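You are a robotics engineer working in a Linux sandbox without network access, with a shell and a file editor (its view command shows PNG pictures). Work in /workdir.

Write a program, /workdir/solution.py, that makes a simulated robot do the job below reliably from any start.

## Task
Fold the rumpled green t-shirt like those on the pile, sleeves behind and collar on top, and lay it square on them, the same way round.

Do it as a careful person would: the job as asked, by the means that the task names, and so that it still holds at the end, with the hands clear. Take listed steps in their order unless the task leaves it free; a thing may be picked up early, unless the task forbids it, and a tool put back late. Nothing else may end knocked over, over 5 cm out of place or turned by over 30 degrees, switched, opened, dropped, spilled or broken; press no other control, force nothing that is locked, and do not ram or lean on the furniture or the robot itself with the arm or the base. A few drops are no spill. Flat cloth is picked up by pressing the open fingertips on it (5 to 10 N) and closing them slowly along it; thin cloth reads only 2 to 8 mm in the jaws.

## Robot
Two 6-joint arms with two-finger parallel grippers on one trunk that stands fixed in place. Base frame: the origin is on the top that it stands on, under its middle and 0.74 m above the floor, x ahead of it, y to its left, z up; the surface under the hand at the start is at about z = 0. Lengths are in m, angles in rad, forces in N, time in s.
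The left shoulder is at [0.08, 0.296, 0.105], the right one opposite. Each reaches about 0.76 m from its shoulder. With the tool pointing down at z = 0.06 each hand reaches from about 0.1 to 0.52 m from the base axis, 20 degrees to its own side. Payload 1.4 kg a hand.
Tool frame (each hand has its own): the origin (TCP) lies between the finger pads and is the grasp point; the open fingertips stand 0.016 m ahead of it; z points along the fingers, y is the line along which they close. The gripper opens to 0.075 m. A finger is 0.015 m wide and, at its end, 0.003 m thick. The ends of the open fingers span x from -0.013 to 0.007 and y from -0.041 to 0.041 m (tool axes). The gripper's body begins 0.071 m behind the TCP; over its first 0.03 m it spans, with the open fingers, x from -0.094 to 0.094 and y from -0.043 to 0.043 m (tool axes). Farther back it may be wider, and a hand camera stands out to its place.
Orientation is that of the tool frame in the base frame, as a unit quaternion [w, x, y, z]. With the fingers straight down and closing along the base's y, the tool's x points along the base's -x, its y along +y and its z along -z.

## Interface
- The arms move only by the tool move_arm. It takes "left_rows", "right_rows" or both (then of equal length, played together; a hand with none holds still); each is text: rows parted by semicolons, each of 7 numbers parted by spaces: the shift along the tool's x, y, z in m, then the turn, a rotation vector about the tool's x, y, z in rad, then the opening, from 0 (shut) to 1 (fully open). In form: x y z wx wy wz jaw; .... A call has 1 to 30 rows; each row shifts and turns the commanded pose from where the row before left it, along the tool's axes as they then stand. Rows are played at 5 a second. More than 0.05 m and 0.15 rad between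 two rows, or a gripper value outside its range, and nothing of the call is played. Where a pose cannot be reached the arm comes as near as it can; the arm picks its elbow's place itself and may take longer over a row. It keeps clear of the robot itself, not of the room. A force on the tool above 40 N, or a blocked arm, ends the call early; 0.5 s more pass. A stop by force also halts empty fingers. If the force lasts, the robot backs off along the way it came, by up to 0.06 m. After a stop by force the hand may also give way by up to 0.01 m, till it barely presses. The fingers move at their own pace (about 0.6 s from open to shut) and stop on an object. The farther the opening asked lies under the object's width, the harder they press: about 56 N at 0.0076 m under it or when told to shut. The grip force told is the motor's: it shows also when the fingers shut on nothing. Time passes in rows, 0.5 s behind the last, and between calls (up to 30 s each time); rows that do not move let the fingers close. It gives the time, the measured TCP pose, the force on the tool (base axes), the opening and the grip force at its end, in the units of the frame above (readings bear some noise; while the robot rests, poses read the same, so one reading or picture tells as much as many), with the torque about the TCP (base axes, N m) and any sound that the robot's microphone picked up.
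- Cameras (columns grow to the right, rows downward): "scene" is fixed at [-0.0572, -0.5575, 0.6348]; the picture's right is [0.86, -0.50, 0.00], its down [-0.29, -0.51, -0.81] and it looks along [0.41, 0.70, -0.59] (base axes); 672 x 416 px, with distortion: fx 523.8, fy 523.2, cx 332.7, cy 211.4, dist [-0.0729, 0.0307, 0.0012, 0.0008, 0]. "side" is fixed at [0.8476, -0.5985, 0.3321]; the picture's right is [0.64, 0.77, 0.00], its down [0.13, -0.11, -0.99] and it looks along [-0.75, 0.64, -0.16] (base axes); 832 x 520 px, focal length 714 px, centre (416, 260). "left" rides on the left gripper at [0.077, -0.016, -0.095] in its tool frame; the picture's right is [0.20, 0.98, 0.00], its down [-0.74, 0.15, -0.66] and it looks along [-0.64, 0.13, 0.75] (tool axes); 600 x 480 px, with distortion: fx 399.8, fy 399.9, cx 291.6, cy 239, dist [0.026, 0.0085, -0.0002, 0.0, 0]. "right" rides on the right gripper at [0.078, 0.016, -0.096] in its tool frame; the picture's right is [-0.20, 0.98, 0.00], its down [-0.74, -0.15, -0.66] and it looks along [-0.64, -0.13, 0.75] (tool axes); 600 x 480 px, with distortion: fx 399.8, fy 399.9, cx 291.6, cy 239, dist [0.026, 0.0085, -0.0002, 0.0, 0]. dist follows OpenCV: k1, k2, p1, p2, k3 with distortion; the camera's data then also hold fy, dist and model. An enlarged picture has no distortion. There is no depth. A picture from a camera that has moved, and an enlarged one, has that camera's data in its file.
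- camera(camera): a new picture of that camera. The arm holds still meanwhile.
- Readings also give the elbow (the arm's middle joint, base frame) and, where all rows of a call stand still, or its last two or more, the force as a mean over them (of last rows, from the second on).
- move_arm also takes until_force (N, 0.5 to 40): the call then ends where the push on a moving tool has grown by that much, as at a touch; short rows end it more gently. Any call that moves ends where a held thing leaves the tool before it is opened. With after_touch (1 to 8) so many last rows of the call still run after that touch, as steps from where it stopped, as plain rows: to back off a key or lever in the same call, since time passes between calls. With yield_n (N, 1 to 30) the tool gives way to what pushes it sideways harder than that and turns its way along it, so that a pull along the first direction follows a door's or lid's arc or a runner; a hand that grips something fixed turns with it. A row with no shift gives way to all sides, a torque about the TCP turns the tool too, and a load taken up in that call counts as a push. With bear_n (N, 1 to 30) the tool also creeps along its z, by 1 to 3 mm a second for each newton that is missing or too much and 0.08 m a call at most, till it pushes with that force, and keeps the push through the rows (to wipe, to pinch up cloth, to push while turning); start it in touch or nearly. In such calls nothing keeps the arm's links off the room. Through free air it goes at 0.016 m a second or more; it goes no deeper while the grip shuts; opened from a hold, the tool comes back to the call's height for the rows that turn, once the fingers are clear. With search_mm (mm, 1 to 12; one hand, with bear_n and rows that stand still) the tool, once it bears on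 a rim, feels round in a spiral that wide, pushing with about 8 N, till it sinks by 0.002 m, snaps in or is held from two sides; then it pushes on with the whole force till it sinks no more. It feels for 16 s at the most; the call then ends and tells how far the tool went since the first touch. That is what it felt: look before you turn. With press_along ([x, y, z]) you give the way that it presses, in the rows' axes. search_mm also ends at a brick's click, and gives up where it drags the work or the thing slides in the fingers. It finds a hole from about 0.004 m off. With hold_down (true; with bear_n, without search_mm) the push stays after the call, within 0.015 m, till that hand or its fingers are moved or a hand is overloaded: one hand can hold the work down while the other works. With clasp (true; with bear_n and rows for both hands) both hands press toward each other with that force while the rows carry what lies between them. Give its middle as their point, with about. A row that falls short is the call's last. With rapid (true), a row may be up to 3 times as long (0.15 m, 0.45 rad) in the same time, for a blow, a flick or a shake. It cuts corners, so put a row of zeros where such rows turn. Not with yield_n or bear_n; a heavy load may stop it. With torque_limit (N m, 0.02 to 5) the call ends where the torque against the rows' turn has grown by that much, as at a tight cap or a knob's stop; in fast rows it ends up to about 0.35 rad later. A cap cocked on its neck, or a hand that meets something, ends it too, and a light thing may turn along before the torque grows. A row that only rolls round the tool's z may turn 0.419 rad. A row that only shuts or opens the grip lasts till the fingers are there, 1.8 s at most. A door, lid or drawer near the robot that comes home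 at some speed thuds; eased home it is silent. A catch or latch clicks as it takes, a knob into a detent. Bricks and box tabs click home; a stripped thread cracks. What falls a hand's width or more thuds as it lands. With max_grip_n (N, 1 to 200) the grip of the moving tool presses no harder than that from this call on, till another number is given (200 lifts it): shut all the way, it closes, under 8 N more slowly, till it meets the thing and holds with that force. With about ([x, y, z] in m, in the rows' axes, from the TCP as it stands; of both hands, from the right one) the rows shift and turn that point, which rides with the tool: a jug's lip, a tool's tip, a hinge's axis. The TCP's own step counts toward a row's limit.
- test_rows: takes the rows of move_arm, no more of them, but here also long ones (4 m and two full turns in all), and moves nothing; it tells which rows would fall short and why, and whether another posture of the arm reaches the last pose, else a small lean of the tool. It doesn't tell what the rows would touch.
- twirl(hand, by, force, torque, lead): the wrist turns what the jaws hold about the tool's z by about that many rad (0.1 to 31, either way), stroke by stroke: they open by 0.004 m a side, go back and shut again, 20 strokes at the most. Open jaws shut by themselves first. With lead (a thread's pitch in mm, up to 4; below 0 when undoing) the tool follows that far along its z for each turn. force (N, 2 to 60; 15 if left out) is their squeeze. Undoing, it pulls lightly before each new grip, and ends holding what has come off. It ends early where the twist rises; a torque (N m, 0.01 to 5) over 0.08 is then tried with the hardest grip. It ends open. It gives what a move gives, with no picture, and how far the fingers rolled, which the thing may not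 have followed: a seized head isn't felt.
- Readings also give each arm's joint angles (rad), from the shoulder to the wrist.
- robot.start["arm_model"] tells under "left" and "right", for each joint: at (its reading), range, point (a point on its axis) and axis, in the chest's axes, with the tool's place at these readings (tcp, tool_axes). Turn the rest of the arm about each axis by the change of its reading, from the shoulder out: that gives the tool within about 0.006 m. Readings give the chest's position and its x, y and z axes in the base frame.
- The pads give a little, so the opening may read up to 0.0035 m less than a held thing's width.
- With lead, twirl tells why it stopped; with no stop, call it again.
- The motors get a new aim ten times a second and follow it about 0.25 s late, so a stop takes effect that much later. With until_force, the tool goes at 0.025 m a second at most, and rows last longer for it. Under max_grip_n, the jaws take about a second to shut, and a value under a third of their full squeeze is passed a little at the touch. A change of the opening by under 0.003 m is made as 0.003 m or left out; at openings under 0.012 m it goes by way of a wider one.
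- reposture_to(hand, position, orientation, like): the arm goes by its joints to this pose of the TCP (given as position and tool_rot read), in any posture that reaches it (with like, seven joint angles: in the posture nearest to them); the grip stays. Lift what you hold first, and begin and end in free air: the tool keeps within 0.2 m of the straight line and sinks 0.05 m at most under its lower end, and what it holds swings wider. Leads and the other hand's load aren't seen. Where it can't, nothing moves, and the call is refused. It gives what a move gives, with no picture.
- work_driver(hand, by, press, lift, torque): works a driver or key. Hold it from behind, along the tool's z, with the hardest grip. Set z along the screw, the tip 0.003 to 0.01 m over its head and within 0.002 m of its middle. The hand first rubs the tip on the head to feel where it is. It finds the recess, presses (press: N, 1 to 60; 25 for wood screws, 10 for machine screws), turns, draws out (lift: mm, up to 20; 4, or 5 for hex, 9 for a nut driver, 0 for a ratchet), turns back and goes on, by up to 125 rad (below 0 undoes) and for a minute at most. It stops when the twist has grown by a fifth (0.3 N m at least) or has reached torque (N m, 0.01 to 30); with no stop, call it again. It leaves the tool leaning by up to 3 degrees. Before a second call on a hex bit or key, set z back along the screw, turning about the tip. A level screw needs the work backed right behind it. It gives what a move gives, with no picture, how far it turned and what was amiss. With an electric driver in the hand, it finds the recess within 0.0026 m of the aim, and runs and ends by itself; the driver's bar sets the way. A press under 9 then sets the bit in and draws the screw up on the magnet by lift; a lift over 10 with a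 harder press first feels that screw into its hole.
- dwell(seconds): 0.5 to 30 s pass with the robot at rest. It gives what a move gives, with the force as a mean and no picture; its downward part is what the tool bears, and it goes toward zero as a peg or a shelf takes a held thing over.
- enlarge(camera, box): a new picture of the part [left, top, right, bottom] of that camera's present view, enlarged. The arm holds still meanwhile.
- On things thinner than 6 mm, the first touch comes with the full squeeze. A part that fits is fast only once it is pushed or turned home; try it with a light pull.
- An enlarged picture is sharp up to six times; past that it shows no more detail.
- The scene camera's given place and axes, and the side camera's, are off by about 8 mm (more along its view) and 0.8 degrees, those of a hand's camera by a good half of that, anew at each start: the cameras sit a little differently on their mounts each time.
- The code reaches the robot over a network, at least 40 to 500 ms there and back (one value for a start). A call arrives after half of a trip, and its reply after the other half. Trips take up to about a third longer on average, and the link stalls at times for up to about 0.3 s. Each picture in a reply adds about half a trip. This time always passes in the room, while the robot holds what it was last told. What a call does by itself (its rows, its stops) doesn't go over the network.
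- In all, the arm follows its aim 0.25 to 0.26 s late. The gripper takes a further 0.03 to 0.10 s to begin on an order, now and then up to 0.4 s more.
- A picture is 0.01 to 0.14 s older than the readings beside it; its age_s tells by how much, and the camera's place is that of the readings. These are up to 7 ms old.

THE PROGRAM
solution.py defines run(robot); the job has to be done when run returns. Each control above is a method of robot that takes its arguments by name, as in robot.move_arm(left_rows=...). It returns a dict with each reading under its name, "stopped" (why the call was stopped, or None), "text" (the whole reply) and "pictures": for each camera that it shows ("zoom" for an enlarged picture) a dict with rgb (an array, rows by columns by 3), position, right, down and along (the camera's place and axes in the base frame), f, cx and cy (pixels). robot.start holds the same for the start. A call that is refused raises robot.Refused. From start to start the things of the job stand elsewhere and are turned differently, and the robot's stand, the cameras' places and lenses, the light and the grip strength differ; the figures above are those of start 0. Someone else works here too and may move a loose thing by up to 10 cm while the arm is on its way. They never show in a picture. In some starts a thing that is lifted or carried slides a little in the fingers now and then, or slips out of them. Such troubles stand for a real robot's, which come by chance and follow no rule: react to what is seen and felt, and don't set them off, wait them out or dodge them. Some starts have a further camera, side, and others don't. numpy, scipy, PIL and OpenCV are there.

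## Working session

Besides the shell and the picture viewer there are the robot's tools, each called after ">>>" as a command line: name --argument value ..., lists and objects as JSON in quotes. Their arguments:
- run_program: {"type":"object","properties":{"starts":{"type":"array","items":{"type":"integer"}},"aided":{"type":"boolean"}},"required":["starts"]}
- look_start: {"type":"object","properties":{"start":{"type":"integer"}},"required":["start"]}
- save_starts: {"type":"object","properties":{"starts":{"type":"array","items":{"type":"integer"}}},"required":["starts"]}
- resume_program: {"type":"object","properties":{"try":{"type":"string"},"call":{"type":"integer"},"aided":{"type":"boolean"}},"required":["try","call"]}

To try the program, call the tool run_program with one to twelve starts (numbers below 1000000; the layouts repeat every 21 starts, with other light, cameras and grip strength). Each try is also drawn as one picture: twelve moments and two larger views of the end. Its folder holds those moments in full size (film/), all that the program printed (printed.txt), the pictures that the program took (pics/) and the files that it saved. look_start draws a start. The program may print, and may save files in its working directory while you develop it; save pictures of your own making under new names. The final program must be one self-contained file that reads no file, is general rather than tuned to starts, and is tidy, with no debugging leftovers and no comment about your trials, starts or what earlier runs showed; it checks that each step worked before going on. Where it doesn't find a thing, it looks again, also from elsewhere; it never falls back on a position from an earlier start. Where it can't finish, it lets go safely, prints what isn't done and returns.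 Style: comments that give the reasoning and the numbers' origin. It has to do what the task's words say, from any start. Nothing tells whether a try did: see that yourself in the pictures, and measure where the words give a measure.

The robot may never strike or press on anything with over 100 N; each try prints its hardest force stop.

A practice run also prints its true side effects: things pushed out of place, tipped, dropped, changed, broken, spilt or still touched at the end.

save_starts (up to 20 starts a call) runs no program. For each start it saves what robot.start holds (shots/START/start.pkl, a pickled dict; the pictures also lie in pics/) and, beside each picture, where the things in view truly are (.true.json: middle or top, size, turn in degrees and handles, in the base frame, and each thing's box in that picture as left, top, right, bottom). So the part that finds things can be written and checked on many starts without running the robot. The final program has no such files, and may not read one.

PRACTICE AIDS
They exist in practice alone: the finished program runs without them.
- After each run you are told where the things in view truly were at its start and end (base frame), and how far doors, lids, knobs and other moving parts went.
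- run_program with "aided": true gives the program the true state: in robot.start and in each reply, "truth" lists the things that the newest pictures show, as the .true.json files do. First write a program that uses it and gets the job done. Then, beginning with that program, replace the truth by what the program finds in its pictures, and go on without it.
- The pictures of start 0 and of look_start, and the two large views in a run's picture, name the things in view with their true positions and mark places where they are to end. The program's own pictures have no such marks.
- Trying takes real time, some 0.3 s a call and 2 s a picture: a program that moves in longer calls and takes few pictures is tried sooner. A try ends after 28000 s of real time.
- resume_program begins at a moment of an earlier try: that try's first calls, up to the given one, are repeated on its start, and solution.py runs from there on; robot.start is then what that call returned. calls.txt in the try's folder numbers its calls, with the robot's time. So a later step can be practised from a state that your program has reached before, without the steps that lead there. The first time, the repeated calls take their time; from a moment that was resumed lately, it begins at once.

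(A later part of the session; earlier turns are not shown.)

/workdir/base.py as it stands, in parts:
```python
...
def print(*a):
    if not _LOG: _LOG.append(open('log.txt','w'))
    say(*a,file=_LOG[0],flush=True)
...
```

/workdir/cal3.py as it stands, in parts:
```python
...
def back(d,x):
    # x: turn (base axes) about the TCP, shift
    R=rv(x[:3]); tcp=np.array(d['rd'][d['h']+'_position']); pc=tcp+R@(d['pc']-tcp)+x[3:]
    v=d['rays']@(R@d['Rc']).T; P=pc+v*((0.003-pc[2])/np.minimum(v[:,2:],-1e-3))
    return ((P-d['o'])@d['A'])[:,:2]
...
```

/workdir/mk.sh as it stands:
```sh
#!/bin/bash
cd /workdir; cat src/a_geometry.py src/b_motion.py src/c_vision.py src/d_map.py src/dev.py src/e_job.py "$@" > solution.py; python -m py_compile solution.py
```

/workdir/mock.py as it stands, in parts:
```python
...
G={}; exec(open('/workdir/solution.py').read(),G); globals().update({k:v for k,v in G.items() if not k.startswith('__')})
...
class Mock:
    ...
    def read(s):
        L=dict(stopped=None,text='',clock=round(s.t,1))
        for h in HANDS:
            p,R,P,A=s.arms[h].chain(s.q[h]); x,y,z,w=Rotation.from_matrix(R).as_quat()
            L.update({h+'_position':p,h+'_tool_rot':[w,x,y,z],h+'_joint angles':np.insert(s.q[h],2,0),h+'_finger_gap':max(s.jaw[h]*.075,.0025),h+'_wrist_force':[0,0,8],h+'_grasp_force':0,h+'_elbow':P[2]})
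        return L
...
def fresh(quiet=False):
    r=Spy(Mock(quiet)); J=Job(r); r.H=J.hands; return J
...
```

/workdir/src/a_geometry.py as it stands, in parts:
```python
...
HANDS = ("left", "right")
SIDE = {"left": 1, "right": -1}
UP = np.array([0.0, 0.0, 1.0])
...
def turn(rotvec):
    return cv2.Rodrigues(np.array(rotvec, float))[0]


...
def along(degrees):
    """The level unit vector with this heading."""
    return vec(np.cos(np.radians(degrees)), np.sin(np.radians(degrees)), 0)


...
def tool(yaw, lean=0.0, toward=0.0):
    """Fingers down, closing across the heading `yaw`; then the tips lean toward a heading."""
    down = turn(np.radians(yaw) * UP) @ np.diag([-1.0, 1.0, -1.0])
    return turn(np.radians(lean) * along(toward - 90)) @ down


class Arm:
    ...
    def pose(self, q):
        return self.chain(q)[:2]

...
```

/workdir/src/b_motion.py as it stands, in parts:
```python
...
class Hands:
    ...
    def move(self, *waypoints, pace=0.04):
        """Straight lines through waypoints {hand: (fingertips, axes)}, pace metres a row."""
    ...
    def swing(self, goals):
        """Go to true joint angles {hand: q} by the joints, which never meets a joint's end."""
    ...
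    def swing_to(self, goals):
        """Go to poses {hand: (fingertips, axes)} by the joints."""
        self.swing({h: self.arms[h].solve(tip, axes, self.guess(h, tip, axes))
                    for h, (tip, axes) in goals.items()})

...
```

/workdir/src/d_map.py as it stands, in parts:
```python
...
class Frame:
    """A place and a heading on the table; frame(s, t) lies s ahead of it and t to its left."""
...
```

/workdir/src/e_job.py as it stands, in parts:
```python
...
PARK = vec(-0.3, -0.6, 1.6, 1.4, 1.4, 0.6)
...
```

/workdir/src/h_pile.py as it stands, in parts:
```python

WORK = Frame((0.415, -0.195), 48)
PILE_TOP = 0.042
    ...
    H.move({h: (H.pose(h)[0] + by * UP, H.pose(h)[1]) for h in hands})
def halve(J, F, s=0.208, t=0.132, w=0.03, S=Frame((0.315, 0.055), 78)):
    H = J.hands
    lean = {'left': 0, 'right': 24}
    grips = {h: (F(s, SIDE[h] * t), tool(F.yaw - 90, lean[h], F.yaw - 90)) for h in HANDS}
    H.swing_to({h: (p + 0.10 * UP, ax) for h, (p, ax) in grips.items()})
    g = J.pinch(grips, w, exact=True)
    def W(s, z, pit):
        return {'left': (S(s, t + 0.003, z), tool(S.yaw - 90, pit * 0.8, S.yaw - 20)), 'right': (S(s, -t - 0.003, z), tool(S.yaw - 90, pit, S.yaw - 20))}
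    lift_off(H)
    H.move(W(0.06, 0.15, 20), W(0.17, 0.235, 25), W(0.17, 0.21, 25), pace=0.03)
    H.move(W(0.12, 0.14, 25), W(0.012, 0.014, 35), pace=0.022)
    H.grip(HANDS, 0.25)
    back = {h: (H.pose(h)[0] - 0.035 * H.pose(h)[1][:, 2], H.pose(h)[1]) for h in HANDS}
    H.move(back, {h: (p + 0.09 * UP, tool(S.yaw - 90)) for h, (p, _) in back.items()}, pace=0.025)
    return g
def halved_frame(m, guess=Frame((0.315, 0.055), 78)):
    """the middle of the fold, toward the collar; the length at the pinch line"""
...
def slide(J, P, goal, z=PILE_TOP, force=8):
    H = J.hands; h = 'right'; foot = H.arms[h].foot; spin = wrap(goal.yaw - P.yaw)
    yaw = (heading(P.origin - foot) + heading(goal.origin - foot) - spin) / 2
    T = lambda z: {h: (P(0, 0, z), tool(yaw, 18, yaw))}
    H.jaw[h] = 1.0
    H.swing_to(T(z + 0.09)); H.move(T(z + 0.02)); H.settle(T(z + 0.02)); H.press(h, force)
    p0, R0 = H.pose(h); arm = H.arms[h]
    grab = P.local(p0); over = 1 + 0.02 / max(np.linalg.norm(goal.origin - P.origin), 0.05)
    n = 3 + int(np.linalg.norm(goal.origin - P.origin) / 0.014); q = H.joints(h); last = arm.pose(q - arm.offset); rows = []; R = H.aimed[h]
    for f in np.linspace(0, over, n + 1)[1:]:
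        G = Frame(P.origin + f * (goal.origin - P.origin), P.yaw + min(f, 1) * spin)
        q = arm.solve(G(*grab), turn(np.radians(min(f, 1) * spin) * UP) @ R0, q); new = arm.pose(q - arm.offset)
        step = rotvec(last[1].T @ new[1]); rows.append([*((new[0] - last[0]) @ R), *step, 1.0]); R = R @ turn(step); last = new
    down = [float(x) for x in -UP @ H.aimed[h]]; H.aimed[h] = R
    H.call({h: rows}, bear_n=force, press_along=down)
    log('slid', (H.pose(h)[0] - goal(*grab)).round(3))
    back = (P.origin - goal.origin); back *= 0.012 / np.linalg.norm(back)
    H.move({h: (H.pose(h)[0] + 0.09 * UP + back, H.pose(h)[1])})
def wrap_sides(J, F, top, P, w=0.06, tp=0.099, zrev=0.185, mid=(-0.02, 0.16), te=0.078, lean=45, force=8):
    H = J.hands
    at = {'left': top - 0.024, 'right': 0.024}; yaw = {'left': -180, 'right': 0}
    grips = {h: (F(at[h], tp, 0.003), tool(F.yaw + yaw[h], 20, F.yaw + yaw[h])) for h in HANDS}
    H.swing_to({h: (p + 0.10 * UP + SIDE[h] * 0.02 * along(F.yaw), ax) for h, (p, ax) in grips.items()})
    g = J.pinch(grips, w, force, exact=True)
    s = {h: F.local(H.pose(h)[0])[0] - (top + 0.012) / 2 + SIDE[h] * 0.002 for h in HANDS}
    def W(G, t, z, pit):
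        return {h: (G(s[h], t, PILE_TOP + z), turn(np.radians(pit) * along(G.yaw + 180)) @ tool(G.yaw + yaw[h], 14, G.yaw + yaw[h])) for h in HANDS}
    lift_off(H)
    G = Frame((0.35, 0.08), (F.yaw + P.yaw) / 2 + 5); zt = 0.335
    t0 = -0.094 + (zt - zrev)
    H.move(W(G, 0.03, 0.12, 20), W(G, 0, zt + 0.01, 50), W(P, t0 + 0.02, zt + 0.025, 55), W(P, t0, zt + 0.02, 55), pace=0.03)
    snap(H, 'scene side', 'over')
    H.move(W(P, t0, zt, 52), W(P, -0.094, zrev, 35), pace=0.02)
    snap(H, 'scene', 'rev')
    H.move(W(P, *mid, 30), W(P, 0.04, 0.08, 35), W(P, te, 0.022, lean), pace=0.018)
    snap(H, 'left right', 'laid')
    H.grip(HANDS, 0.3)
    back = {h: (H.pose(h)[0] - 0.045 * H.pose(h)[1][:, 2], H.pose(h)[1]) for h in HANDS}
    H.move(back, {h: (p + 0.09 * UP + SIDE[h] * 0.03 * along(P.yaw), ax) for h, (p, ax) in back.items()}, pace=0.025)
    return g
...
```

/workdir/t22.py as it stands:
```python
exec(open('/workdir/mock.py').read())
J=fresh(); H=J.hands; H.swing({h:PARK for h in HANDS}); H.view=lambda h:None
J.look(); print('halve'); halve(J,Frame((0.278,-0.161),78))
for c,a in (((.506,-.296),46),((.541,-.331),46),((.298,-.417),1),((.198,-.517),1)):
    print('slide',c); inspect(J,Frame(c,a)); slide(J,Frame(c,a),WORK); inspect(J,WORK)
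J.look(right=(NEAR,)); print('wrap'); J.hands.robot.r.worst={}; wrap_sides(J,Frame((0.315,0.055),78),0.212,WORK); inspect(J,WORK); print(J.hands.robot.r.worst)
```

```bash
cd /workdir && python - <<'EOF'
s=open('src/h_pile.py').read()
s=s.replace("""    lean = {'left': 0, 'right': 24}
    grips = {h: (F(s, SIDE[h] * t), tool(F.yaw - 90, lean[h], F.yaw - 90)) for h in HANDS}
""","""    grips = {'left': (F(s, t), tool(F.yaw - 95, 18, F.yaw - 85)), 'right': (F(s, -t), tool(F.yaw - 87, 11, F.yaw - 40))}
""")
s=s.replace("""        return {'left': (S(s, t + 0.003, z), tool(S.yaw - 90, pit * 0.8, S.yaw - 20)), 'right': (S(s, -t - 0.003, z), tool(S.yaw - 90, pit, S.yaw - 20))}
""","""        tilt = turn(np.radians(pit) * along(S.yaw - 90))
        return {'left': (S(s, t + 0.003, z), tilt @ tool(S.yaw - 90, 18, S.yaw - 90)), 'right': (S(s, -t - 0.003, z), tilt @ tool(S.yaw - 90, 5, S.yaw - 90))}
""")
s=s.replace("H.move(W(0.06, 0.15, 20), W(0.17, 0.235, 25), W(0.17, 0.21, 25), pace=0.03)","H.move(W(0.06, 0.15, 15), W(0.15, 0.235, 25), W(0.15, 0.21, 25), pace=0.03)")
s=s.replace("H.move(W(0.12, 0.14, 25), W(0.012, 0.014, 35), pace=0.022)","H.move(W(0.11, 0.14, 25), W(0.012, 0.014, 35), pace=0.022)")
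s=s.replace("H.move(back, {h: (p + 0.09 * UP, tool(S.yaw - 90)) for h, (p, _) in back.items()}, pace=0.025)\n    return g\ndef halved","H.move(back, W(-0.02, 0.12, 15), pace=0.025)\n    return g\ndef halved")
s=s.replace("T = lambda z: {h: (P(0, 0, z), tool(yaw, 18, yaw))}","far = min(np.linalg.norm(P.origin - foot), np.linalg.norm(goal.origin - foot))\n    T = lambda z: {h: (P(0, 0, z), tool(yaw, np.interp(far, [0.27, 0.36], [0, 18]), yaw))}")
s=s.replace("p + 0.10 * UP + SIDE[h] * 0.02 * along(F.yaw), ax","p + 0.10 * UP, ax")
open('src/h_pile.py','w').write(s)
EOF
./mk.sh src/f_steps.py src/h_pile.py src/x22.py && python t22.py
```

```text
1 {'l': [243, 302, 309], 'r': [243, -301, 309]} ['w45 -0.045 lw2']
halve
14 {'l': [205, 226, 222], 'r': [471, 162, 218]} ['s0 0.006 lelbow']
15 {'l': [179, 87, 26], 'r': [446, 30, 27]} ['mast 0.021 lbody']
16 {'l': [179, 87, 26], 'r': [446, 30, 27]} ['mast 0.021 lbody']
17 {'l': [173, 61, 135], 'r': [439, 2, 135]} ['mast 0.010 lcam']
slide (0.506, -0.296)
18 {'l': [243, 302, 309], 'r': [556, -277, 255]} ['w0 0.006 rbody']
slide (0.541, -0.331)
28 {'l': [243, 302, 309], 'r': [564, -309, 249]} ['w0 -0.002 rbody']
29 {'l': [243, 302, 309], 'r': [535, -380, 264]} ['w0 0.009 rbody']
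30 {'r': [535, -331, 147]} ['w0 0.004 rbody']
31 {'r': [536, -331, 77]} ['w0 -0.011 rw2']
32 {'r': [536, -331, 19]} ['w0 -0.011 rw2']
33 {'r': [536, -331, 19]} ['w0 -0.011 rw2']
34 {'r': [397, -181, 19]} ['w0 -0.002 rw2']
slide (0.298, -0.417)
slide (0.198, -0.517)
wrap
71 {'l': [404, -74, 75], 'r': [286, -205, 75]} ['self 0.013 r']
72 {'l': [404, -74, 75], 'r': [286, -205, 75]} ['self 0.013 r']
73 {'l': [408, -23, 196], 'r': [236, -215, 196]} ['self 0.012 r']
{'jump': (np.float64(-0.17415222449961854), 'l'), 'ik': (np.float64(-5.1216747644084045e-05), 'r'), 'elbow': (np.float64(0.6179876178373815), 'r'), 'arms': (np.float64(0.03133495578605666), 'body/body'), 'w45': (np.float64(0.026351137917927446), 'lcam'), 's45': (np.float64(0.11227372779649517), 'lelbow'), 'w0': (np.float64(0.017911011938159048), 'lcam'), 's0': (np.float64(0.04166359944676753), 'lcam'), 'table': (np.float64(0.03192339896199212), 'rfinger'), 'mast': (np.float64(0.080932238780313), 'rmotor'), 'self': (np.float64(0.012311442956158818), 'r')}
```

```bash
cd /workdir && cat > t23.py <<'EOF'
exec(open('/workdir/mock.py').read())
import itertools
J=fresh(True); H=J.hands
def trial(P,ll,lr,lean,yl=0,yr=0,own=1):
    def W(G,t,z,pit):
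        return {h:(G(SIDE[h]*.088,t,.042+z),turn(np.radians(pit)*along(G.yaw+180))@tool(G.yaw+y,l,G.yaw+y0)) for h,y,y0,l in (('left',-180+yl,-180,ll),('right',yr,0,lr))}
    H.swing({h:PARK for h in HANDS}); H.swing_to(W(Frame((.35,.08),68),0,.345,50)); H.robot.r.worst={}
    H.move(W(P,.056,.355,55),W(P,-.094,.185,35),W(P,-.02,.16,30),W(P,.04,.08,35),W(P,.078,.022,lean))
    back={h:(H.pose(h)[0]-.045*H.pose(h)[1][:,2],H.pose(h)[1]) for h in HANDS}; H.move(back,W(P,.1,.16,25))
    w=H.robot.r.worst; return ' '.join(f"{k} {w[k][0]:.3f} {w[k][1]}" for k in ('ik','arms','self','w45','w0','mast'))
for c,a in (((.415,-.195),48),((.425,-.18),48),((.425,-.18),58),((.435,-.17),58),((.44,-.19),58),((.44,-.17),66)):
    for ll,lr,yr in ((14,14,0),(20,10,0),(16,14,20),(16,14,-20)):
        print(c,a,ll,lr,yr,trial(Frame(c,a),ll,lr,42,0,yr))
EOF
time python t23.py
```

```text
(0.415, -0.195) 48 14 14 0 ik -0.000 r arms 0.039 body/body self 0.018 r w45 0.055 lcam w0 0.012 lcam mast 0.087 rmotor
(0.415, -0.195) 48 20 10 0 ik -0.000 r arms 0.044 body/body self 0.023 r w45 0.040 lcam w0 -0.006 lcam mast 0.082 rmotor
(0.415, -0.195) 48 16 14 20 ik -0.000 r arms 0.041 body/body self 0.034 r w45 0.050 lcam w0 0.006 lcam mast 0.087 rmotor
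(0.415, -0.195) 48 16 14 -20 ik -0.000 r arms 0.041 body/body self 0.006 r w45 0.050 lcam w0 0.006 lcam mast 0.087 rmotor
(0.425, -0.18) 48 14 14 0 ik -0.000 r arms 0.039 body/body self 0.031 r w45 0.052 lcam w0 0.003 lcam mast 0.087 rmotor
(0.425, -0.18) 48 20 10 0 ik -0.000 r arms 0.044 body/body self 0.036 r w45 0.038 lcam w0 -0.015 lcam mast 0.083 rmotor
(0.425, -0.18) 48 16 14 20 ik -0.000 r arms 0.041 body/body self 0.045 r w45 0.047 lcam w0 -0.003 lcam mast 0.088 rmotor
(0.425, -0.18) 48 16 14 -20 ik -0.000 r arms 0.040 body/body self 0.022 r w45 0.047 lcam w0 -0.003 lcam mast 0.087 rmotor
(0.425, -0.18) 58 14 14 0 ik -0.000 r arms 0.039 body/body self 0.030 r w45 0.057 lcam w0 0.021 lbody mast 0.091 rmotor
(0.425, -0.18) 58 20 10 0 ik -0.000 r arms 0.044 body/body self 0.034 r w45 0.042 lcam w0 0.008 lbody mast 0.086 rmotor
(0.425, -0.18) 58 16 14 20 ik -0.000 r arms 0.043 body/body self 0.056 r w45 0.052 lcam w0 0.017 lbody mast 0.091 rmotor
(0.425, -0.18) 58 16 14 -20 ik -0.000 r arms 0.043 body/body self 0.002 r w45 0.052 lcam w0 0.017 lbody mast 0.091 rmotor
(0.435, -0.17) 58 14 14 0 ik -0.000 r arms 0.039 body/body self 0.038 r w45 0.057 lcam w0 0.012 lbody mast 0.094 rmotor
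(0.435, -0.17) 58 20 10 0 ik -0.000 r arms 0.044 body/body self 0.043 r w45 0.043 lcam w0 -0.001 lbody mast 0.089 rmotor
(0.435, -0.17) 58 16 14 20 ik -0.000 r arms 0.043 body/body self 0.067 r w45 0.052 lcam w0 0.008 lbody mast 0.094 rmotor
(0.435, -0.17) 58 16 14 -20 ik -0.000 r arms 0.043 body/body self 0.013 r w45 0.052 lcam w0 0.008 lbody mast 0.094 rmotor
(0.44, -0.19) 58 14 14 0 ik -0.000 r arms 0.039 body/body self 0.041 r w45 0.057 lcam w0 0.008 lbody mast 0.094 rmotor
(0.44, -0.19) 58 20 10 0 ik -0.000 r arms 0.044 body/body self 0.046 r w45 0.042 lcam w0 -0.005 lbody mast 0.089 rmotor
(0.44, -0.19) 58 16 14 20 ik -0.000 r arms 0.043 body/body self 0.068 r w45 0.052 lcam w0 0.004 lbody mast 0.094 rmotor
(0.44, -0.19) 58 16 14 -20 ik -0.000 r arms 0.043 body/body self 0.011 r w45 0.052 lcam w0 0.004 lbody mast 0.093 rmotor
(0.44, -0.17) 66 14 14 0 ik -0.000 r arms 0.038 w2/w2 self 0.056 r w45 0.062 lcam w0 0.023 lbody mast 0.098 rmotor
(0.44, -0.17) 66 20 10 0 ik -0.000 r arms 0.044 body/body self 0.058 r w45 0.047 lcam w0 0.011 lbody mast 0.094 rmotor
(0.44, -0.17) 66 16 14 20 ik -0.000 r arms 0.043 body/body self 0.080 r w45 0.057 lcam w0 0.019 lbody mast 0.098 rmotor
(0.44, -0.17) 66 16 14 -20 ik -0.000 r arms 0.043 body/body self 0.021 r w45 0.057 lcam w0 0.019 lbody mast 0.098 rmotor
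real	0m7.065s
user	0m7.191s
sys	0m0.040s
```

```bash
cd /workdir && python - <<'EOF'
s=open('src/h_pile.py').read()
s=s.replace("WORK = Frame((0.415, -0.195), 48)","WORK = Frame((0.422, -0.187), 57)")
s=s.replace("(0.315, 0.055)","(0.33, 0.04)")
s=s.replace("""    grips = {h: (F(at[h], tp, 0.003), tool(F.yaw + yaw[h], 20, F.yaw + yaw[h])) for h in HANDS}""","""    skew = {'left': 0, 'right': 14}
    grips = {h: (F(at[h], tp, 0.003), tool(F.yaw + yaw[h] + skew[h], 18, F.yaw + yaw[h])) for h in HANDS}""")
s=s.replace("@ tool(G.yaw + yaw[h], 14, G.yaw + yaw[h]))","@ tool(G.yaw + yaw[h] + skew[h], 16, G.yaw + yaw[h]))")
s=s.replace("H.move(back, {h: (p + 0.09 * UP + SIDE[h] * 0.03 * along(P.yaw), ax) for h, (p, ax) in back.items()}, pace=0.025)","H.move(back, W(P, 0.09, 0.15, 22), pace=0.025)")
s=s.replace("lean=45, force=8","lean=42, force=8")
open('src/h_pile.py','w').write(s)
s=open('t22.py').read().replace("(0.315,0.055)","(0.33,0.04)"); open('t22.py','w').write(s)
EOF
./mk.sh src/f_steps.py src/h_pile.py src/x22.py && python t22.py
cat > variants.json <<'EOF'
{"all":{"w":0.06,"zrev":0.185},
"0":{},
"1":{"zrev":0.205},
"5":{"zrev":0.165},
"6":{"w":0.07},
"7":{"w":0.05},
"8":{"zrev":0.205,"w":0.07},
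"4":{},
"10":{},
"16":{"zrev":0.205},
"9":{}}
EOF
```

```text
1 {'l': [243, 302, 309], 'r': [243, -301, 309]} ['w45 -0.045 lw2']
halve
15 {'l': [194, 72, 26], 'r': [461, 15, 27]} ['mast 0.018 lcam']
16 {'l': [194, 72, 26], 'r': [461, 15, 27]} ['mast 0.018 lcam']
17 {'l': [188, 46, 135], 'r': [454, -13, 135]} ['mast 0.006 lcam']
slide (0.506, -0.296)
18 {'l': [243, 302, 309], 'r': [556, -277, 255]} ['w0 0.006 rbody']
slide (0.541, -0.331)
28 {'l': [243, 302, 309], 'r': [563, -309, 249]} ['w0 -0.002 rbody']
29 {'l': [243, 302, 309], 'r': [535, -380, 264]} ['w0 0.009 rbody']
30 {'r': [535, -331, 147]} ['w0 0.005 rbody']
31 {'r': [536, -331, 77]} ['w0 -0.010 rw2']
32 {'r': [536, -331, 19]} ['w0 -0.010 rw2']
33 {'r': [536, -331, 19]} ['w0 -0.010 rw2']
34 {'r': [404, -173, 19]} ['w0 -0.002 rw2']
slide (0.298, -0.417)
slide (0.198, -0.517)
wrap
{'jump': (np.float64(-0.2779300911903919), 'l'), 'ik': (np.float64(-3.4300306258737975e-05), 'r'), 'elbow': (np.float64(0.8465110494924187), 'r'), 'arms': (np.float64(0.038119594047444985), 'body/body'), 'w45': (np.float64(0.02922209803132094), 'lcam'), 's45': (np.float64(0.11427835950950052), 'lelbow'), 'w0': (np.float64(0.023037316166728234), 'lbody'), 's0': (np.float64(0.05999304585821932), 'lcam'), 'table': (np.float64(0.0324997758027715), 'lfinger'), 'mast': (np.float64(0.09472264421017068), 'rw1'), 'self': (np.float64(0.042409790800999464), 'r')}
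```

```bash
cd /workdir && python - <<'EOF'
s=open('src/h_pile.py').read()
s=s.replace("tilt @ tool(S.yaw - 90, 18, S.yaw - 90)), 'right': (S(s, -t - 0.003, z), tilt @ tool(S.yaw - 90, 5, S.yaw - 90))","tilt @ tool(S.yaw - 90, 11, S.yaw - 90)), 'right': (S(s, -t - 0.003, z), tilt @ tool(S.yaw - 90, -1, S.yaw - 90))")
s=s.replace("H.move(back, W(-0.02, 0.12, 15), pace=0.025)","H.move(back, W(0.0, 0.12, 12), pace=0.025)")
open('src/h_pile.py','w').write(s)
EOF
./mk.sh src/f_steps.py src/h_pile.py src/x22.py && python t22.py | head -6
```

```text
1 {'l': [243, 302, 309], 'r': [243, -301, 309]} ['w45 -0.045 lw2']
halve
15 {'l': [196, 72, 27], 'r': [463, 15, 27]} ['mast 0.024 lcam']
16 {'l': [196, 72, 27], 'r': [463, 15, 27]} ['mast 0.024 lcam']
17 {'l': [194, 66, 135], 'r': [458, 6, 134]} ['mast 0.007 lcam']
slide (0.506, -0.296)
```

```bash
cd /workdir && sed -i 's/Frame((0.33, 0.04), 78)/Frame((0.333, 0.048), 72)/g' src/h_pile.py && sed -i 's/Frame((0.33,0.04),78)/Frame((0.333,0.048),72)/' t22.py && ./mk.sh src/f_steps.py src/h_pile.py src/x22.py && python t22.py | cut -c1-400 | grep -v "w0 "
```

```text
1 {'l': [243, 302, 309], 'r': [243, -301, 309]} ['w45 -0.045 lw2']
halve
slide (0.506, -0.296)
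slide (0.541, -0.331)
slide (0.298, -0.417)
slide (0.198, -0.517)
wrap
61 {'l': [299, 262, 118], 'r': [245, 97, 118]} ['w45 -0.005 lcam']
62 {'l': [298, 262, 34], 'r': [245, 97, 34]} ['w45 -0.005 lcam']
63 {'l': [298, 262, 19]} ['w45 -0.005 lcam']
64 {'l': [298, 262, 19]} ['w45 -0.005 lcam']
65 {'r': [245, 97, 19]} ['w45 -0.005 lcam']
66 {'r': [245, 97, 19]} ['w45 -0.005 lcam']
67 {'l': [298, 262, 19], 'r': [245, 97, 19]} ['w45 -0.005 lcam']
68 {'l': [298, 262, 54], 'r': [245, 97, 54]} ['w45 -0.005 lcam']
69 {'l': [408, -79, 401], 'r': [313, -229, 405]} ['w45 0.003 lcam']
{'jump': (np.float64(-0.27789531758042685), 'l'), 'ik': (np.float64(-2.988963686134611e-05), 'r'), 'elbow': (np.float64(0.7753911700772904), 'r'), 'arms': (np.float64(0.038138680547343276), 'body/body'), 'w45': (np.float64(-0.004831599056414483), 'lcam'), 's45': (np.float64(0.11421650684089965), 'lelbow'), 'w0': (np.float64(0.023032308763348292), 'lbody'), 's0': (np.float64(0.04996804076742619), '
```

```bash
cd /workdir && sed -i 's/Frame((0.333, 0.048), 72)/Frame((0.328, 0.042), 74)/g' src/h_pile.py && sed -i 's/Frame((0.333,0.048),72)/Frame((0.328,0.042),74)/' t22.py && sed -i "s/tool(F.yaw + yaw\[h\] + skew\[h\], 18, F.yaw + yaw\[h\])/tool(F.yaw + yaw[h] + skew[h], 17 - 6 * SIDE[h], F.yaw + yaw[h])/" src/h_pile.py && ./mk.sh src/f_steps.py src/h_pile.py src/x22.py && python t22.py | cut -c1-400 | grep -v "w0 "
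```

```text
1 {'l': [243, 302, 309], 'r': [243, -301, 309]} ['w45 -0.045 lw2']
halve
17 {'l': [194, 77, 135], 'r': [454, -1, 134]} ['mast 0.017 lcam']
slide (0.506, -0.296)
slide (0.541, -0.331)
slide (0.298, -0.417)
slide (0.198, -0.517)
wrap
{'jump': (np.float64(-0.2780182436818672), 'l'), 'ik': (np.float64(-3.578899906983242e-05), 'r'), 'elbow': (np.float64(0.8012242866272523), 'r'), 'arms': (np.float64(0.03811975089525682), 'body/body'), 'w45': (np.float64(0.023215303656509333), 'lcam'), 's45': (np.float64(0.11421909433970182), 'lelbow'), 'w0': (np.float64(0.023037921488097596), 'lbody'), 's0': (np.float64(0.06886165655387691), 'lca
```

>>> run_program --starts '[0,1,5,6,7,8,4,10,16,9]' --aided true

```text
start 0: the program ran to its end; ended at 242 s after 135 calls; force stops 0; side effects: none; picture: runs/028_start0/film.png
truly, at the start (base frame, m): green t-shirt middle [0.252, 0.024, 0.009], its own corners (two of the hem, then the upper outer ends) [[0.054, 0.009, 0.002], [0.245, -0.136, 0.002], [0.403, -0.12, 0.002], [0.18, 0.248, 0.003]], the middle of its top edge [0.404, 0.105, 0.002], 64% lying open; folded green t-shirt middle [0.506, -0.296, 0.031], turned -44.0 degrees; folded green t-shirt middle [0.519, -0.294, 0.01], turned -46.0 degrees
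truly, at the end (base frame, m): green t-shirt middle [0.519, -0.293, 0.049], its own corners (two of the hem, then the upper outer ends) [[0.557, -0.149, 0.045], [0.421, -0.332, 0.04], [0.532, -0.405, 0.019], [0.498, -0.213, 0.049]], the middle of its top edge [0.647, -0.237, 0.04], 39% lying open; folded green t-shirt middle [0.523, -0.278, 0.031], turned -41.0 degrees; folded green t-shirt middle [0.536, -0.272, 0.01], turned -44.0 degrees
{'w': 0.06, 'zrev': 0.185}
{'left': 0.0035, 'right': 0.0043} 2] open 0.96 top 0.039
state 55
{'left': 0.0019, 'right': 0.0} 2] open 0.49 top 0.059
pile [ 0.432 -0.175  0.   ] 59 [([0.439, -0.15, 0.031], -28.0), ([0.448, -0.141, 0.01], -30.0)]
halved [0.348 0.044 0.   ] 103 0.0094 w 0.335 [np.float64(0.244), np.float64(0.251), np.float64(0.252), np.float64(0.231), np.float64(0.184)]
state 93
{'left': 0.0046, 'right': 0.0024}
c [[413, -14, 55], [320, -226, 55], [513, -327, 9], [589, -107, 21]] own [[441, -10, 45], [350, -226, 40], [477, -271, 19], [399, -89, 50]] neck [547, -81, 40] open 0.39 top 0.117

start 1: the program ran to its end; ended at 179 s after 95 calls; force stops 0; side effects: tee pile was pushed out of place; promo tee is still touched; picture: runs/028_start1/film.png
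truly, at the start (base frame, m): green t-shirt middle [0.238, 0.058, 0.009], its own corners (two of the hem, then the upper outer ends) [[0.043, 0.021, 0.002], [0.248, -0.102, 0.002], [0.404, -0.069, 0.002], [0.142, 0.273, 0.003]], the middle of its top edge [0.38, 0.155, 0.002], 63% lying open; folded green t-shirt middle [0.506, -0.296, 0.031], turned -44.0 degrees; folded green t-shirt middle [0.519, -0.294, 0.01], turned -46.0 degrees
truly, at the end (base frame, m): green t-shirt middle [0.27, 0.158, 0.018], its own corners (two of the hem, then the upper outer ends) [[0.233, 0.23, 0.002], [0.151, 0.065, 0.01], [0.471, 0.11, 0.005], [0.222, 0.208, 0.023]], the middle of its top edge [0.334, 0.248, 0.002], 38% lying open; folded green t-shirt middle [0.437, -0.17, 0.031], turned -31.0 degrees; folded green t-shirt middle [0.447, -0.162, 0.01], turned -33.0 degrees
{'w': 0.06, 'zrev': 0.205}
{'left': 0.0038, 'right': 0.0034} 2] open 0.93 top 0.039
state 54
{'left': 0.0035, 'right': 0.0} 2] open 0.38 top 0.065
solution.py:685: RuntimeWarning: Mean of empty slice.
  if frame.local(m.points[printed])[:, 0].mean() > 0:
  ret = ret.dtype.type(ret / rcount)
pile [ 0.432 -0.174  0.   ] 59 [([0.437, -0.17, 0.031], -31.0), ([0.447, -0.162, 0.01], -33.0)]
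halved [0.305 0.077 0.   ] 93 0.0143 w 0.312 [np.float64(0.171), np.float64(0.18), np.float64(0.182), np.float64(0.215), np.float64(0.177)]
state 92
TROUBLE Trouble('a pose was out of reach')

start 5: the program ran to its end; ended at 260 s after 136 calls; force stops 0; side effects: none; picture: runs/028_start5/film.png
truly, at the start (base frame, m): green t-shirt middle [0.228, -0.015, 0.009], its own corners (two of the hem, then the upper outer ends) [[0.035, -0.062, 0.002], [0.247, -0.174, 0.002], [0.401, -0.133, 0.002], [0.121, 0.195, 0.003]], the middle of its top edge [0.365, 0.09, 0.002], 64% lying open; folded green t-shirt middle [0.506, -0.296, 0.031], turned -44.0 degrees; folded green t-shirt middle [0.519, -0.294, 0.01], turned -46.0 degrees
truly, at the end (base frame, m): green t-shirt middle [0.492, -0.272, 0.058], its own corners (two of the hem, then the upper outer ends) [[0.482, -0.175, 0.043], [0.416, -0.303, 0.043], [0.51, -0.324, 0.043], [0.49, -0.198, 0.068]], the middle of its top edge [0.582, -0.238, 0.055], 29% lying open; folded green t-shirt middle [0.505, -0.276, 0.031], turned -35.0 degrees; folded green t-shirt middle [0.518, -0.268, 0.01], turned -39.0 degrees
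{'w': 0.06, 'zrev': 0.165}
{'left': 0.0038, 'right': 0.0022} 2] open 0.94 top 0.027
state 55
{'left': 0.0038, 'right': 0.0} 2] open 0.35 top 0.071
solution.py:685: RuntimeWarning: Mean of empty slice.
  if frame.local(m.points[printed])[:, 0].mean() > 0:
  ret = ret.dtype.type(ret / rcount)
pile [ 0.435 -0.172  0.   ] 57 [([0.42, -0.167, 0.031], -31.0), ([0.432, -0.158, 0.01], -34.0)]
halved [0.32  0.065 0.   ] 95 0.0117 w 0.289 [np.float64(0.195), np.float64(0.182), np.float64(0.2), np.float64(0.191), np.float64(0.15)]
state 89
{'left': 0.0064, 'right': 0.0032}
c [[376, -41, 73], [304, -205, 64], [460, -291, 31], [531, -111, 49]] own [[389, -66, 43], [330, -198, 44], [419, -199, 44], [391, -86, 68]] neck [485, -120, 54] open 0.29 top 0.107

start 6: the program ran to its end; ended at 191 s after 90 calls; force stops 0; side effects: tee pile was pushed out of place; picture: runs/028_start6/film.png
truly, at the start (base frame, m): green t-shirt middle [0.289, 0.022, 0.009], its own corners (two of the hem, then the upper outer ends) [[0.09, 0.015, 0.002], [0.275, -0.137, 0.002], [0.434, -0.128, 0.002], [0.226, 0.249, 0.003]], the middle of its top edge [0.444, 0.097, 0.002], 64% lying open; folded green t-shirt middle [0.506, -0.296, 0.031], turned -44.0 degrees; folded green t-shirt middle [0.519, -0.294, 0.01], turned -46.0 degrees
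truly, at the end (base frame, m): green t-shirt middle [0.259, 0.157, 0.02], its own corners (two of the hem, then the upper outer ends) [[0.175, 0.238, 0.005], [0.149, 0.116, 0.015], [0.465, 0.098, 0.005], [0.173, 0.173, 0.029]], the middle of its top edge [0.286, 0.245, 0.002], 35% lying open; folded green t-shirt middle [0.425, -0.179, 0.031], turned -75.0 degrees; folded green t-shirt middle [0.433, -0.182, 0.01], turned -77.0 degrees
{'w': 0.07, 'zrev': 0.185}
{'left': 0.0024, 'right': 0.0029} 2] open 0.86 top 0.033
state 54
{'left': 0.0029, 'right': 0.0} 2] open 0.35 top 0.071
solution.py:685: RuntimeWarning: Mean of empty slice.
  if frame.local(m.points[printed])[:, 0].mean() > 0:
  ret = ret.dtype.type(ret / rcount)
pile [ 0.435 -0.192  0.   ] 14 [([0.425, -0.179, 0.031], -75.0), ([0.433, -0.182, 0.01], -77.0)]
halved [0.262 0.077 0.   ] 91 0.0211 w 0.193 [np.float64(0.146), np.float64(0.17), np.float64(0.169), np.float64(0.159), np.float64(0.173)]
state 88
TROUBLE Trouble('a pose was out of reach')

start 7: the program ran to its end; ended at 190 s after 92 calls; force stops 1, the hardest at 40 N; side effects: tee pile was pushed out of place; picture: runs/028_start7/film.png
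truly, at the start (base frame, m): green t-shirt middle [0.238, 0.024, 0.009], its own corners (two of the hem, then the upper outer ends) [[0.043, 0.065, 0.002], [0.187, -0.127, 0.002], [0.343, -0.156, 0.002], [0.231, 0.26, 0.003]], the middle of its top edge [0.407, 0.06, 0.002], 64% lying open; folded green t-shirt middle [0.506, -0.296, 0.031], turned -44.0 degrees; folded green t-shirt middle [0.519, -0.294, 0.01], turned -46.0 degrees
truly, at the end (base frame, m): green t-shirt middle [0.433, 0.117, 0.014], its own corners (two of the hem, then the upper outer ends) [[0.458, -0.047, 0.011], [0.514, 0.099, 0.005], [0.508, 0.117, 0.019], [0.308, 0.205, 0.001]], the middle of its top edge [0.497, 0.243, 0.002], 43% lying open; folded green t-shirt middle [0.419, -0.173, 0.031], turned -34.0 degrees; folded green t-shirt middle [0.428, -0.163, 0.01], turned -36.0 degrees
{'w': 0.05, 'zrev': 0.185}
{'left': 0.0035, 'right': 0.0032}  3] open 0.95 top 0.03
state 54
{'left': 0.0007, 'right': 0.0018} 2] open 0.44 top 0.057
solution.py:685: RuntimeWarning: Mean of empty slice.
  if frame.local(m.points[printed])[:, 0].mean() > 0:
  ret = ret.dtype.type(ret / rcount)
pile [ 0.427 -0.178  0.   ] 55 [([0.419, -0.173, 0.031], -34.0), ([0.428, -0.163, 0.01], -36.0)]
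halved [0.355 0.038 0.   ] 42 0.0189 w 0.253 [np.float64(0.226), np.float64(0.247), np.float64(0.271), np.float64(0.254), np.float64(0.219)]
state 89
TROUBLE Trouble('stopped in row 3 (left hand): the force on the tool passed its limit at 40 N (the readings are from after the stop) (hand on the other arm); the commanded pose is now the measured one')

start 8: the program ran to its end; ended at 235 s after 135 calls; force stops 0; side effects: tee pile was pushed out of place; picture: runs/028_start8/film.png
truly, at the start (base frame, m): green t-shirt middle [0.244, -0.036, 0.009], its own corners (two of the hem, then the upper outer ends) [[0.055, -0.098, 0.002], [0.275, -0.193, 0.002], [0.425, -0.14, 0.002], [0.119, 0.164, 0.003]], the middle of its top edge [0.371, 0.08, 0.002], 64% lying open; folded green t-shirt middle [0.506, -0.296, 0.031], turned -44.0 degrees; folded green t-shirt middle [0.519, -0.294, 0.01], turned -46.0 degrees
truly, at the end (base frame, m): green t-shirt middle [0.467, -0.22, 0.048], its own corners (two of the hem, then the upper outer ends) [[0.465, -0.115, 0.066], [0.368, -0.239, 0.043], [0.491, -0.327, 0.001], [0.428, -0.075, 0.016]], the middle of its top edge [0.598, -0.19, 0.018], 36% lying open; folded green t-shirt middle [0.461, -0.198, 0.031], turned -37.0 degrees; folded green t-shirt middle [0.472, -0.19, 0.01], turned -40.0 degrees
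{'w': 0.07, 'zrev': 0.205}
{'left': 0.0038, 'right': 0.0029}  2] open 0.96 top 0.04
state 55
{'left': 0.0024, 'right': 0.0} 2] open 0.45 top 0.059
pile [ 0.431 -0.171  0.   ] 56 [([0.434, -0.161, 0.031], -33.0), ([0.443, -0.152, 0.01], -35.0)]
halved [0.339 0.049 0.   ] 104 0.0096 w 0.322 [np.float64(0.228), np.float64(0.211), np.float64(0.231), np.float64(0.231), np.float64(0.196)]
state 94
{'left': 0.0084, 'right': 0.0041}
c [[380, -9, 14], [300, -214, 63], [492, -339, 7], [572, -125, 40]] own [[396, -49, 60], [330, -198, 43], [476, -290, 1], [394, -42, 14]] neck [527, -90, 43] open 0.41 top 0.104

start 4: the program ran to its end; ended at 167 s after 91 calls; force stops 0; side effects: tee pile was pushed out of place; picture: runs/028_start4/film.png
truly, at the start (base frame, m): green t-shirt middle [0.243, 0.03, 0.009], its own corners (two of the hem, then the upper outer ends) [[0.047, 0.069, 0.002], [0.193, -0.122, 0.002], [0.349, -0.15, 0.002], [0.233, 0.265, 0.003]], the middle of its top edge [0.41, 0.068, 0.002], 63% lying open; folded green t-shirt middle [0.541, -0.331, 0.031], turned -44.0 degrees; folded green t-shirt middle [0.554, -0.329, 0.01], turned -46.0 degrees
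truly, at the end (base frame, m): green t-shirt middle [0.299, 0.054, 0.005], its own corners (two of the hem, then the upper outer ends) [[0.095, -0.13, 0.002], [0.352, -0.123, 0.008], [0.499, 0.064, 0.015], [0.171, 0.203, 0.001]], the middle of its top edge [0.35, 0.242, 0.002], 88% lying open; folded green t-shirt middle [0.432, -0.179, 0.031], turned -65.0 degrees; folded green t-shirt middle [0.442, -0.181, 0.01], turned -68.0 degrees
{'w': 0.06, 'zrev': 0.185}
{'left': 0.003, 'right': 0.0041} 2] open 0.95 top 0.035
state 54
{'left': 0.0, 'right': 0.0} 2] open 0.94 top 0.032
solution.py:685: RuntimeWarning: Mean of empty slice.
  if frame.local(m.points[printed])[:, 0].mean() > 0:
  ret = ret.dtype.type(ret / rcount)
pile [ 0.386 -0.138  0.   ] 146 [([0.432, -0.179, 0.031], -65.0), ([0.442, -0.181, 0.01], -68.0)]
TROUBLE AttributeError("'NoneType' object has no attribute 'local'")

start 10: the program ran to its end; ended at 88 s after 44 calls; force stops 0; side effects: promo tee is still touched; picture: runs/028_start10/film.png
truly, at the start (base frame, m): green t-shirt middle [0.291, 0.029, 0.009], its own corners (two of the hem, then the upper outer ends) [[0.136, 0.155, 0.002], [0.176, -0.082, 0.002], [0.302, -0.179, 0.002], [0.392, 0.242, 0.003]], the middle of its top edge [0.457, -0.016, 0.002], 64% lying open; folded green t-shirt middle [0.298, -0.417, 0.031], turned -89.0 degrees; folded green t-shirt middle [0.309, -0.424, 0.01], turned -91.0 degrees
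truly, at the end (base frame, m): green t-shirt middle [0.298, 0.03, 0.014], its own corners (two of the hem, then the upper outer ends) [[0.136, 0.155, 0.002], [0.176, -0.082, 0.002], [0.32, -0.184, 0.002], [0.406, 0.213, 0.015]], the middle of its top edge [0.472, 0.018, 0.016], 61% lying open; folded green t-shirt middle [0.298, -0.417, 0.031], turned -89.0 degrees; folded green t-shirt middle [0.309, -0.424, 0.01], turned -91.0 degrees
{'w': 0.06, 'zrev': 0.185}
TROUBLE Trouble('stopped in row 3 (right hand): the held thing left the tool; the commanded pose is now the measured one')

start 16: the program ran to its end; ended at 152 s after 70 calls; force stops 0; side effects: none; picture: runs/028_start16/film.png
truly, at the start (base frame, m): green t-shirt middle [0.282, 0.003, 0.009], its own corners (two of the hem, then the upper outer ends) [[0.173, 0.17, 0.002], [0.138, -0.067, 0.002], [0.227, -0.199, 0.002], [0.444, 0.174, 0.003]], the middle of its top edge [0.425, -0.092, 0.002], 64% lying open; folded green t-shirt middle [0.298, -0.417, 0.031], turned -89.0 degrees; folded green t-shirt middle [0.309, -0.424, 0.01], turned -91.0 degrees
truly, at the end (base frame, m): green t-shirt middle [0.313, 0.056, 0.005], its own corners (two of the hem, then the upper outer ends) [[0.115, -0.135, 0.002], [0.437, -0.185, 0.01], [0.529, 0.092, 0.001], [0.175, 0.185, 0.001]], the middle of its top edge [0.353, 0.248, 0.002], 92% lying open; folded green t-shirt middle [0.298, -0.417, 0.031], turned -89.0 degrees; folded green t-shirt middle [0.309, -0.424, 0.01], turned -91.0 degrees
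{'w': 0.06, 'zrev': 0.205}
{'left': 0.0039, 'right': 0.0031} 2] open 0.94 top 0.036
state 55
TROUBLE Trouble('stopped in row 1 (left hand): the held thing left the tool; the commanded pose is now the measured one')

start 9: the program ran to its end; ended at 172 s after 84 calls; force stops 0; side effects: tee pile is still touched; picture: runs/028_start9/film.png
truly, at the start (base frame, m): green t-shirt middle [0.221, -0.092, 0.009], its own corners (two of the hem, then the upper outer ends) [[0.087, 0.056, 0.002], [0.09, -0.184, 0.002], [0.199, -0.3, 0.002], [0.354, 0.102, 0.003]], the middle of its top edge [0.378, -0.162, 0.002], 64% lying open; folded green t-shirt middle [0.198, -0.517, 0.031], turned -89.0 degrees; folded green t-shirt middle [0.209, -0.524, 0.01], turned -91.0 degrees
truly, at the end (base frame, m): green t-shirt middle [0.26, 0.159, 0.018], its own corners (two of the hem, then the upper outer ends) [[0.196, 0.221, 0.002], [0.133, 0.075, 0.013], [0.47, 0.108, 0.012], [0.215, 0.193, 0.028]], the middle of its top edge [0.322, 0.252, 0.002], 38% lying open; folded green t-shirt middle [0.198, -0.517, 0.029], turned -89.0 degrees; folded green t-shirt middle [0.209, -0.524, 0.01], turned -91.0 degrees
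{'w': 0.06, 'zrev': 0.185}
{'left': 0.0026, 'right': 0.0036} 2] open 0.92 top 0.031
state 55
{'left': 0.0029, 'right': 0.0} 2] open 0.38 top 0.063
solution.py:685: RuntimeWarning: Mean of empty slice.
  if frame.local(m.points[printed])[:, 0].mean() > 0:
  ret = ret.dtype.type(ret / rcount)
TROUBLE Refused('the rows must be a list of 1 to 30 entries')
```

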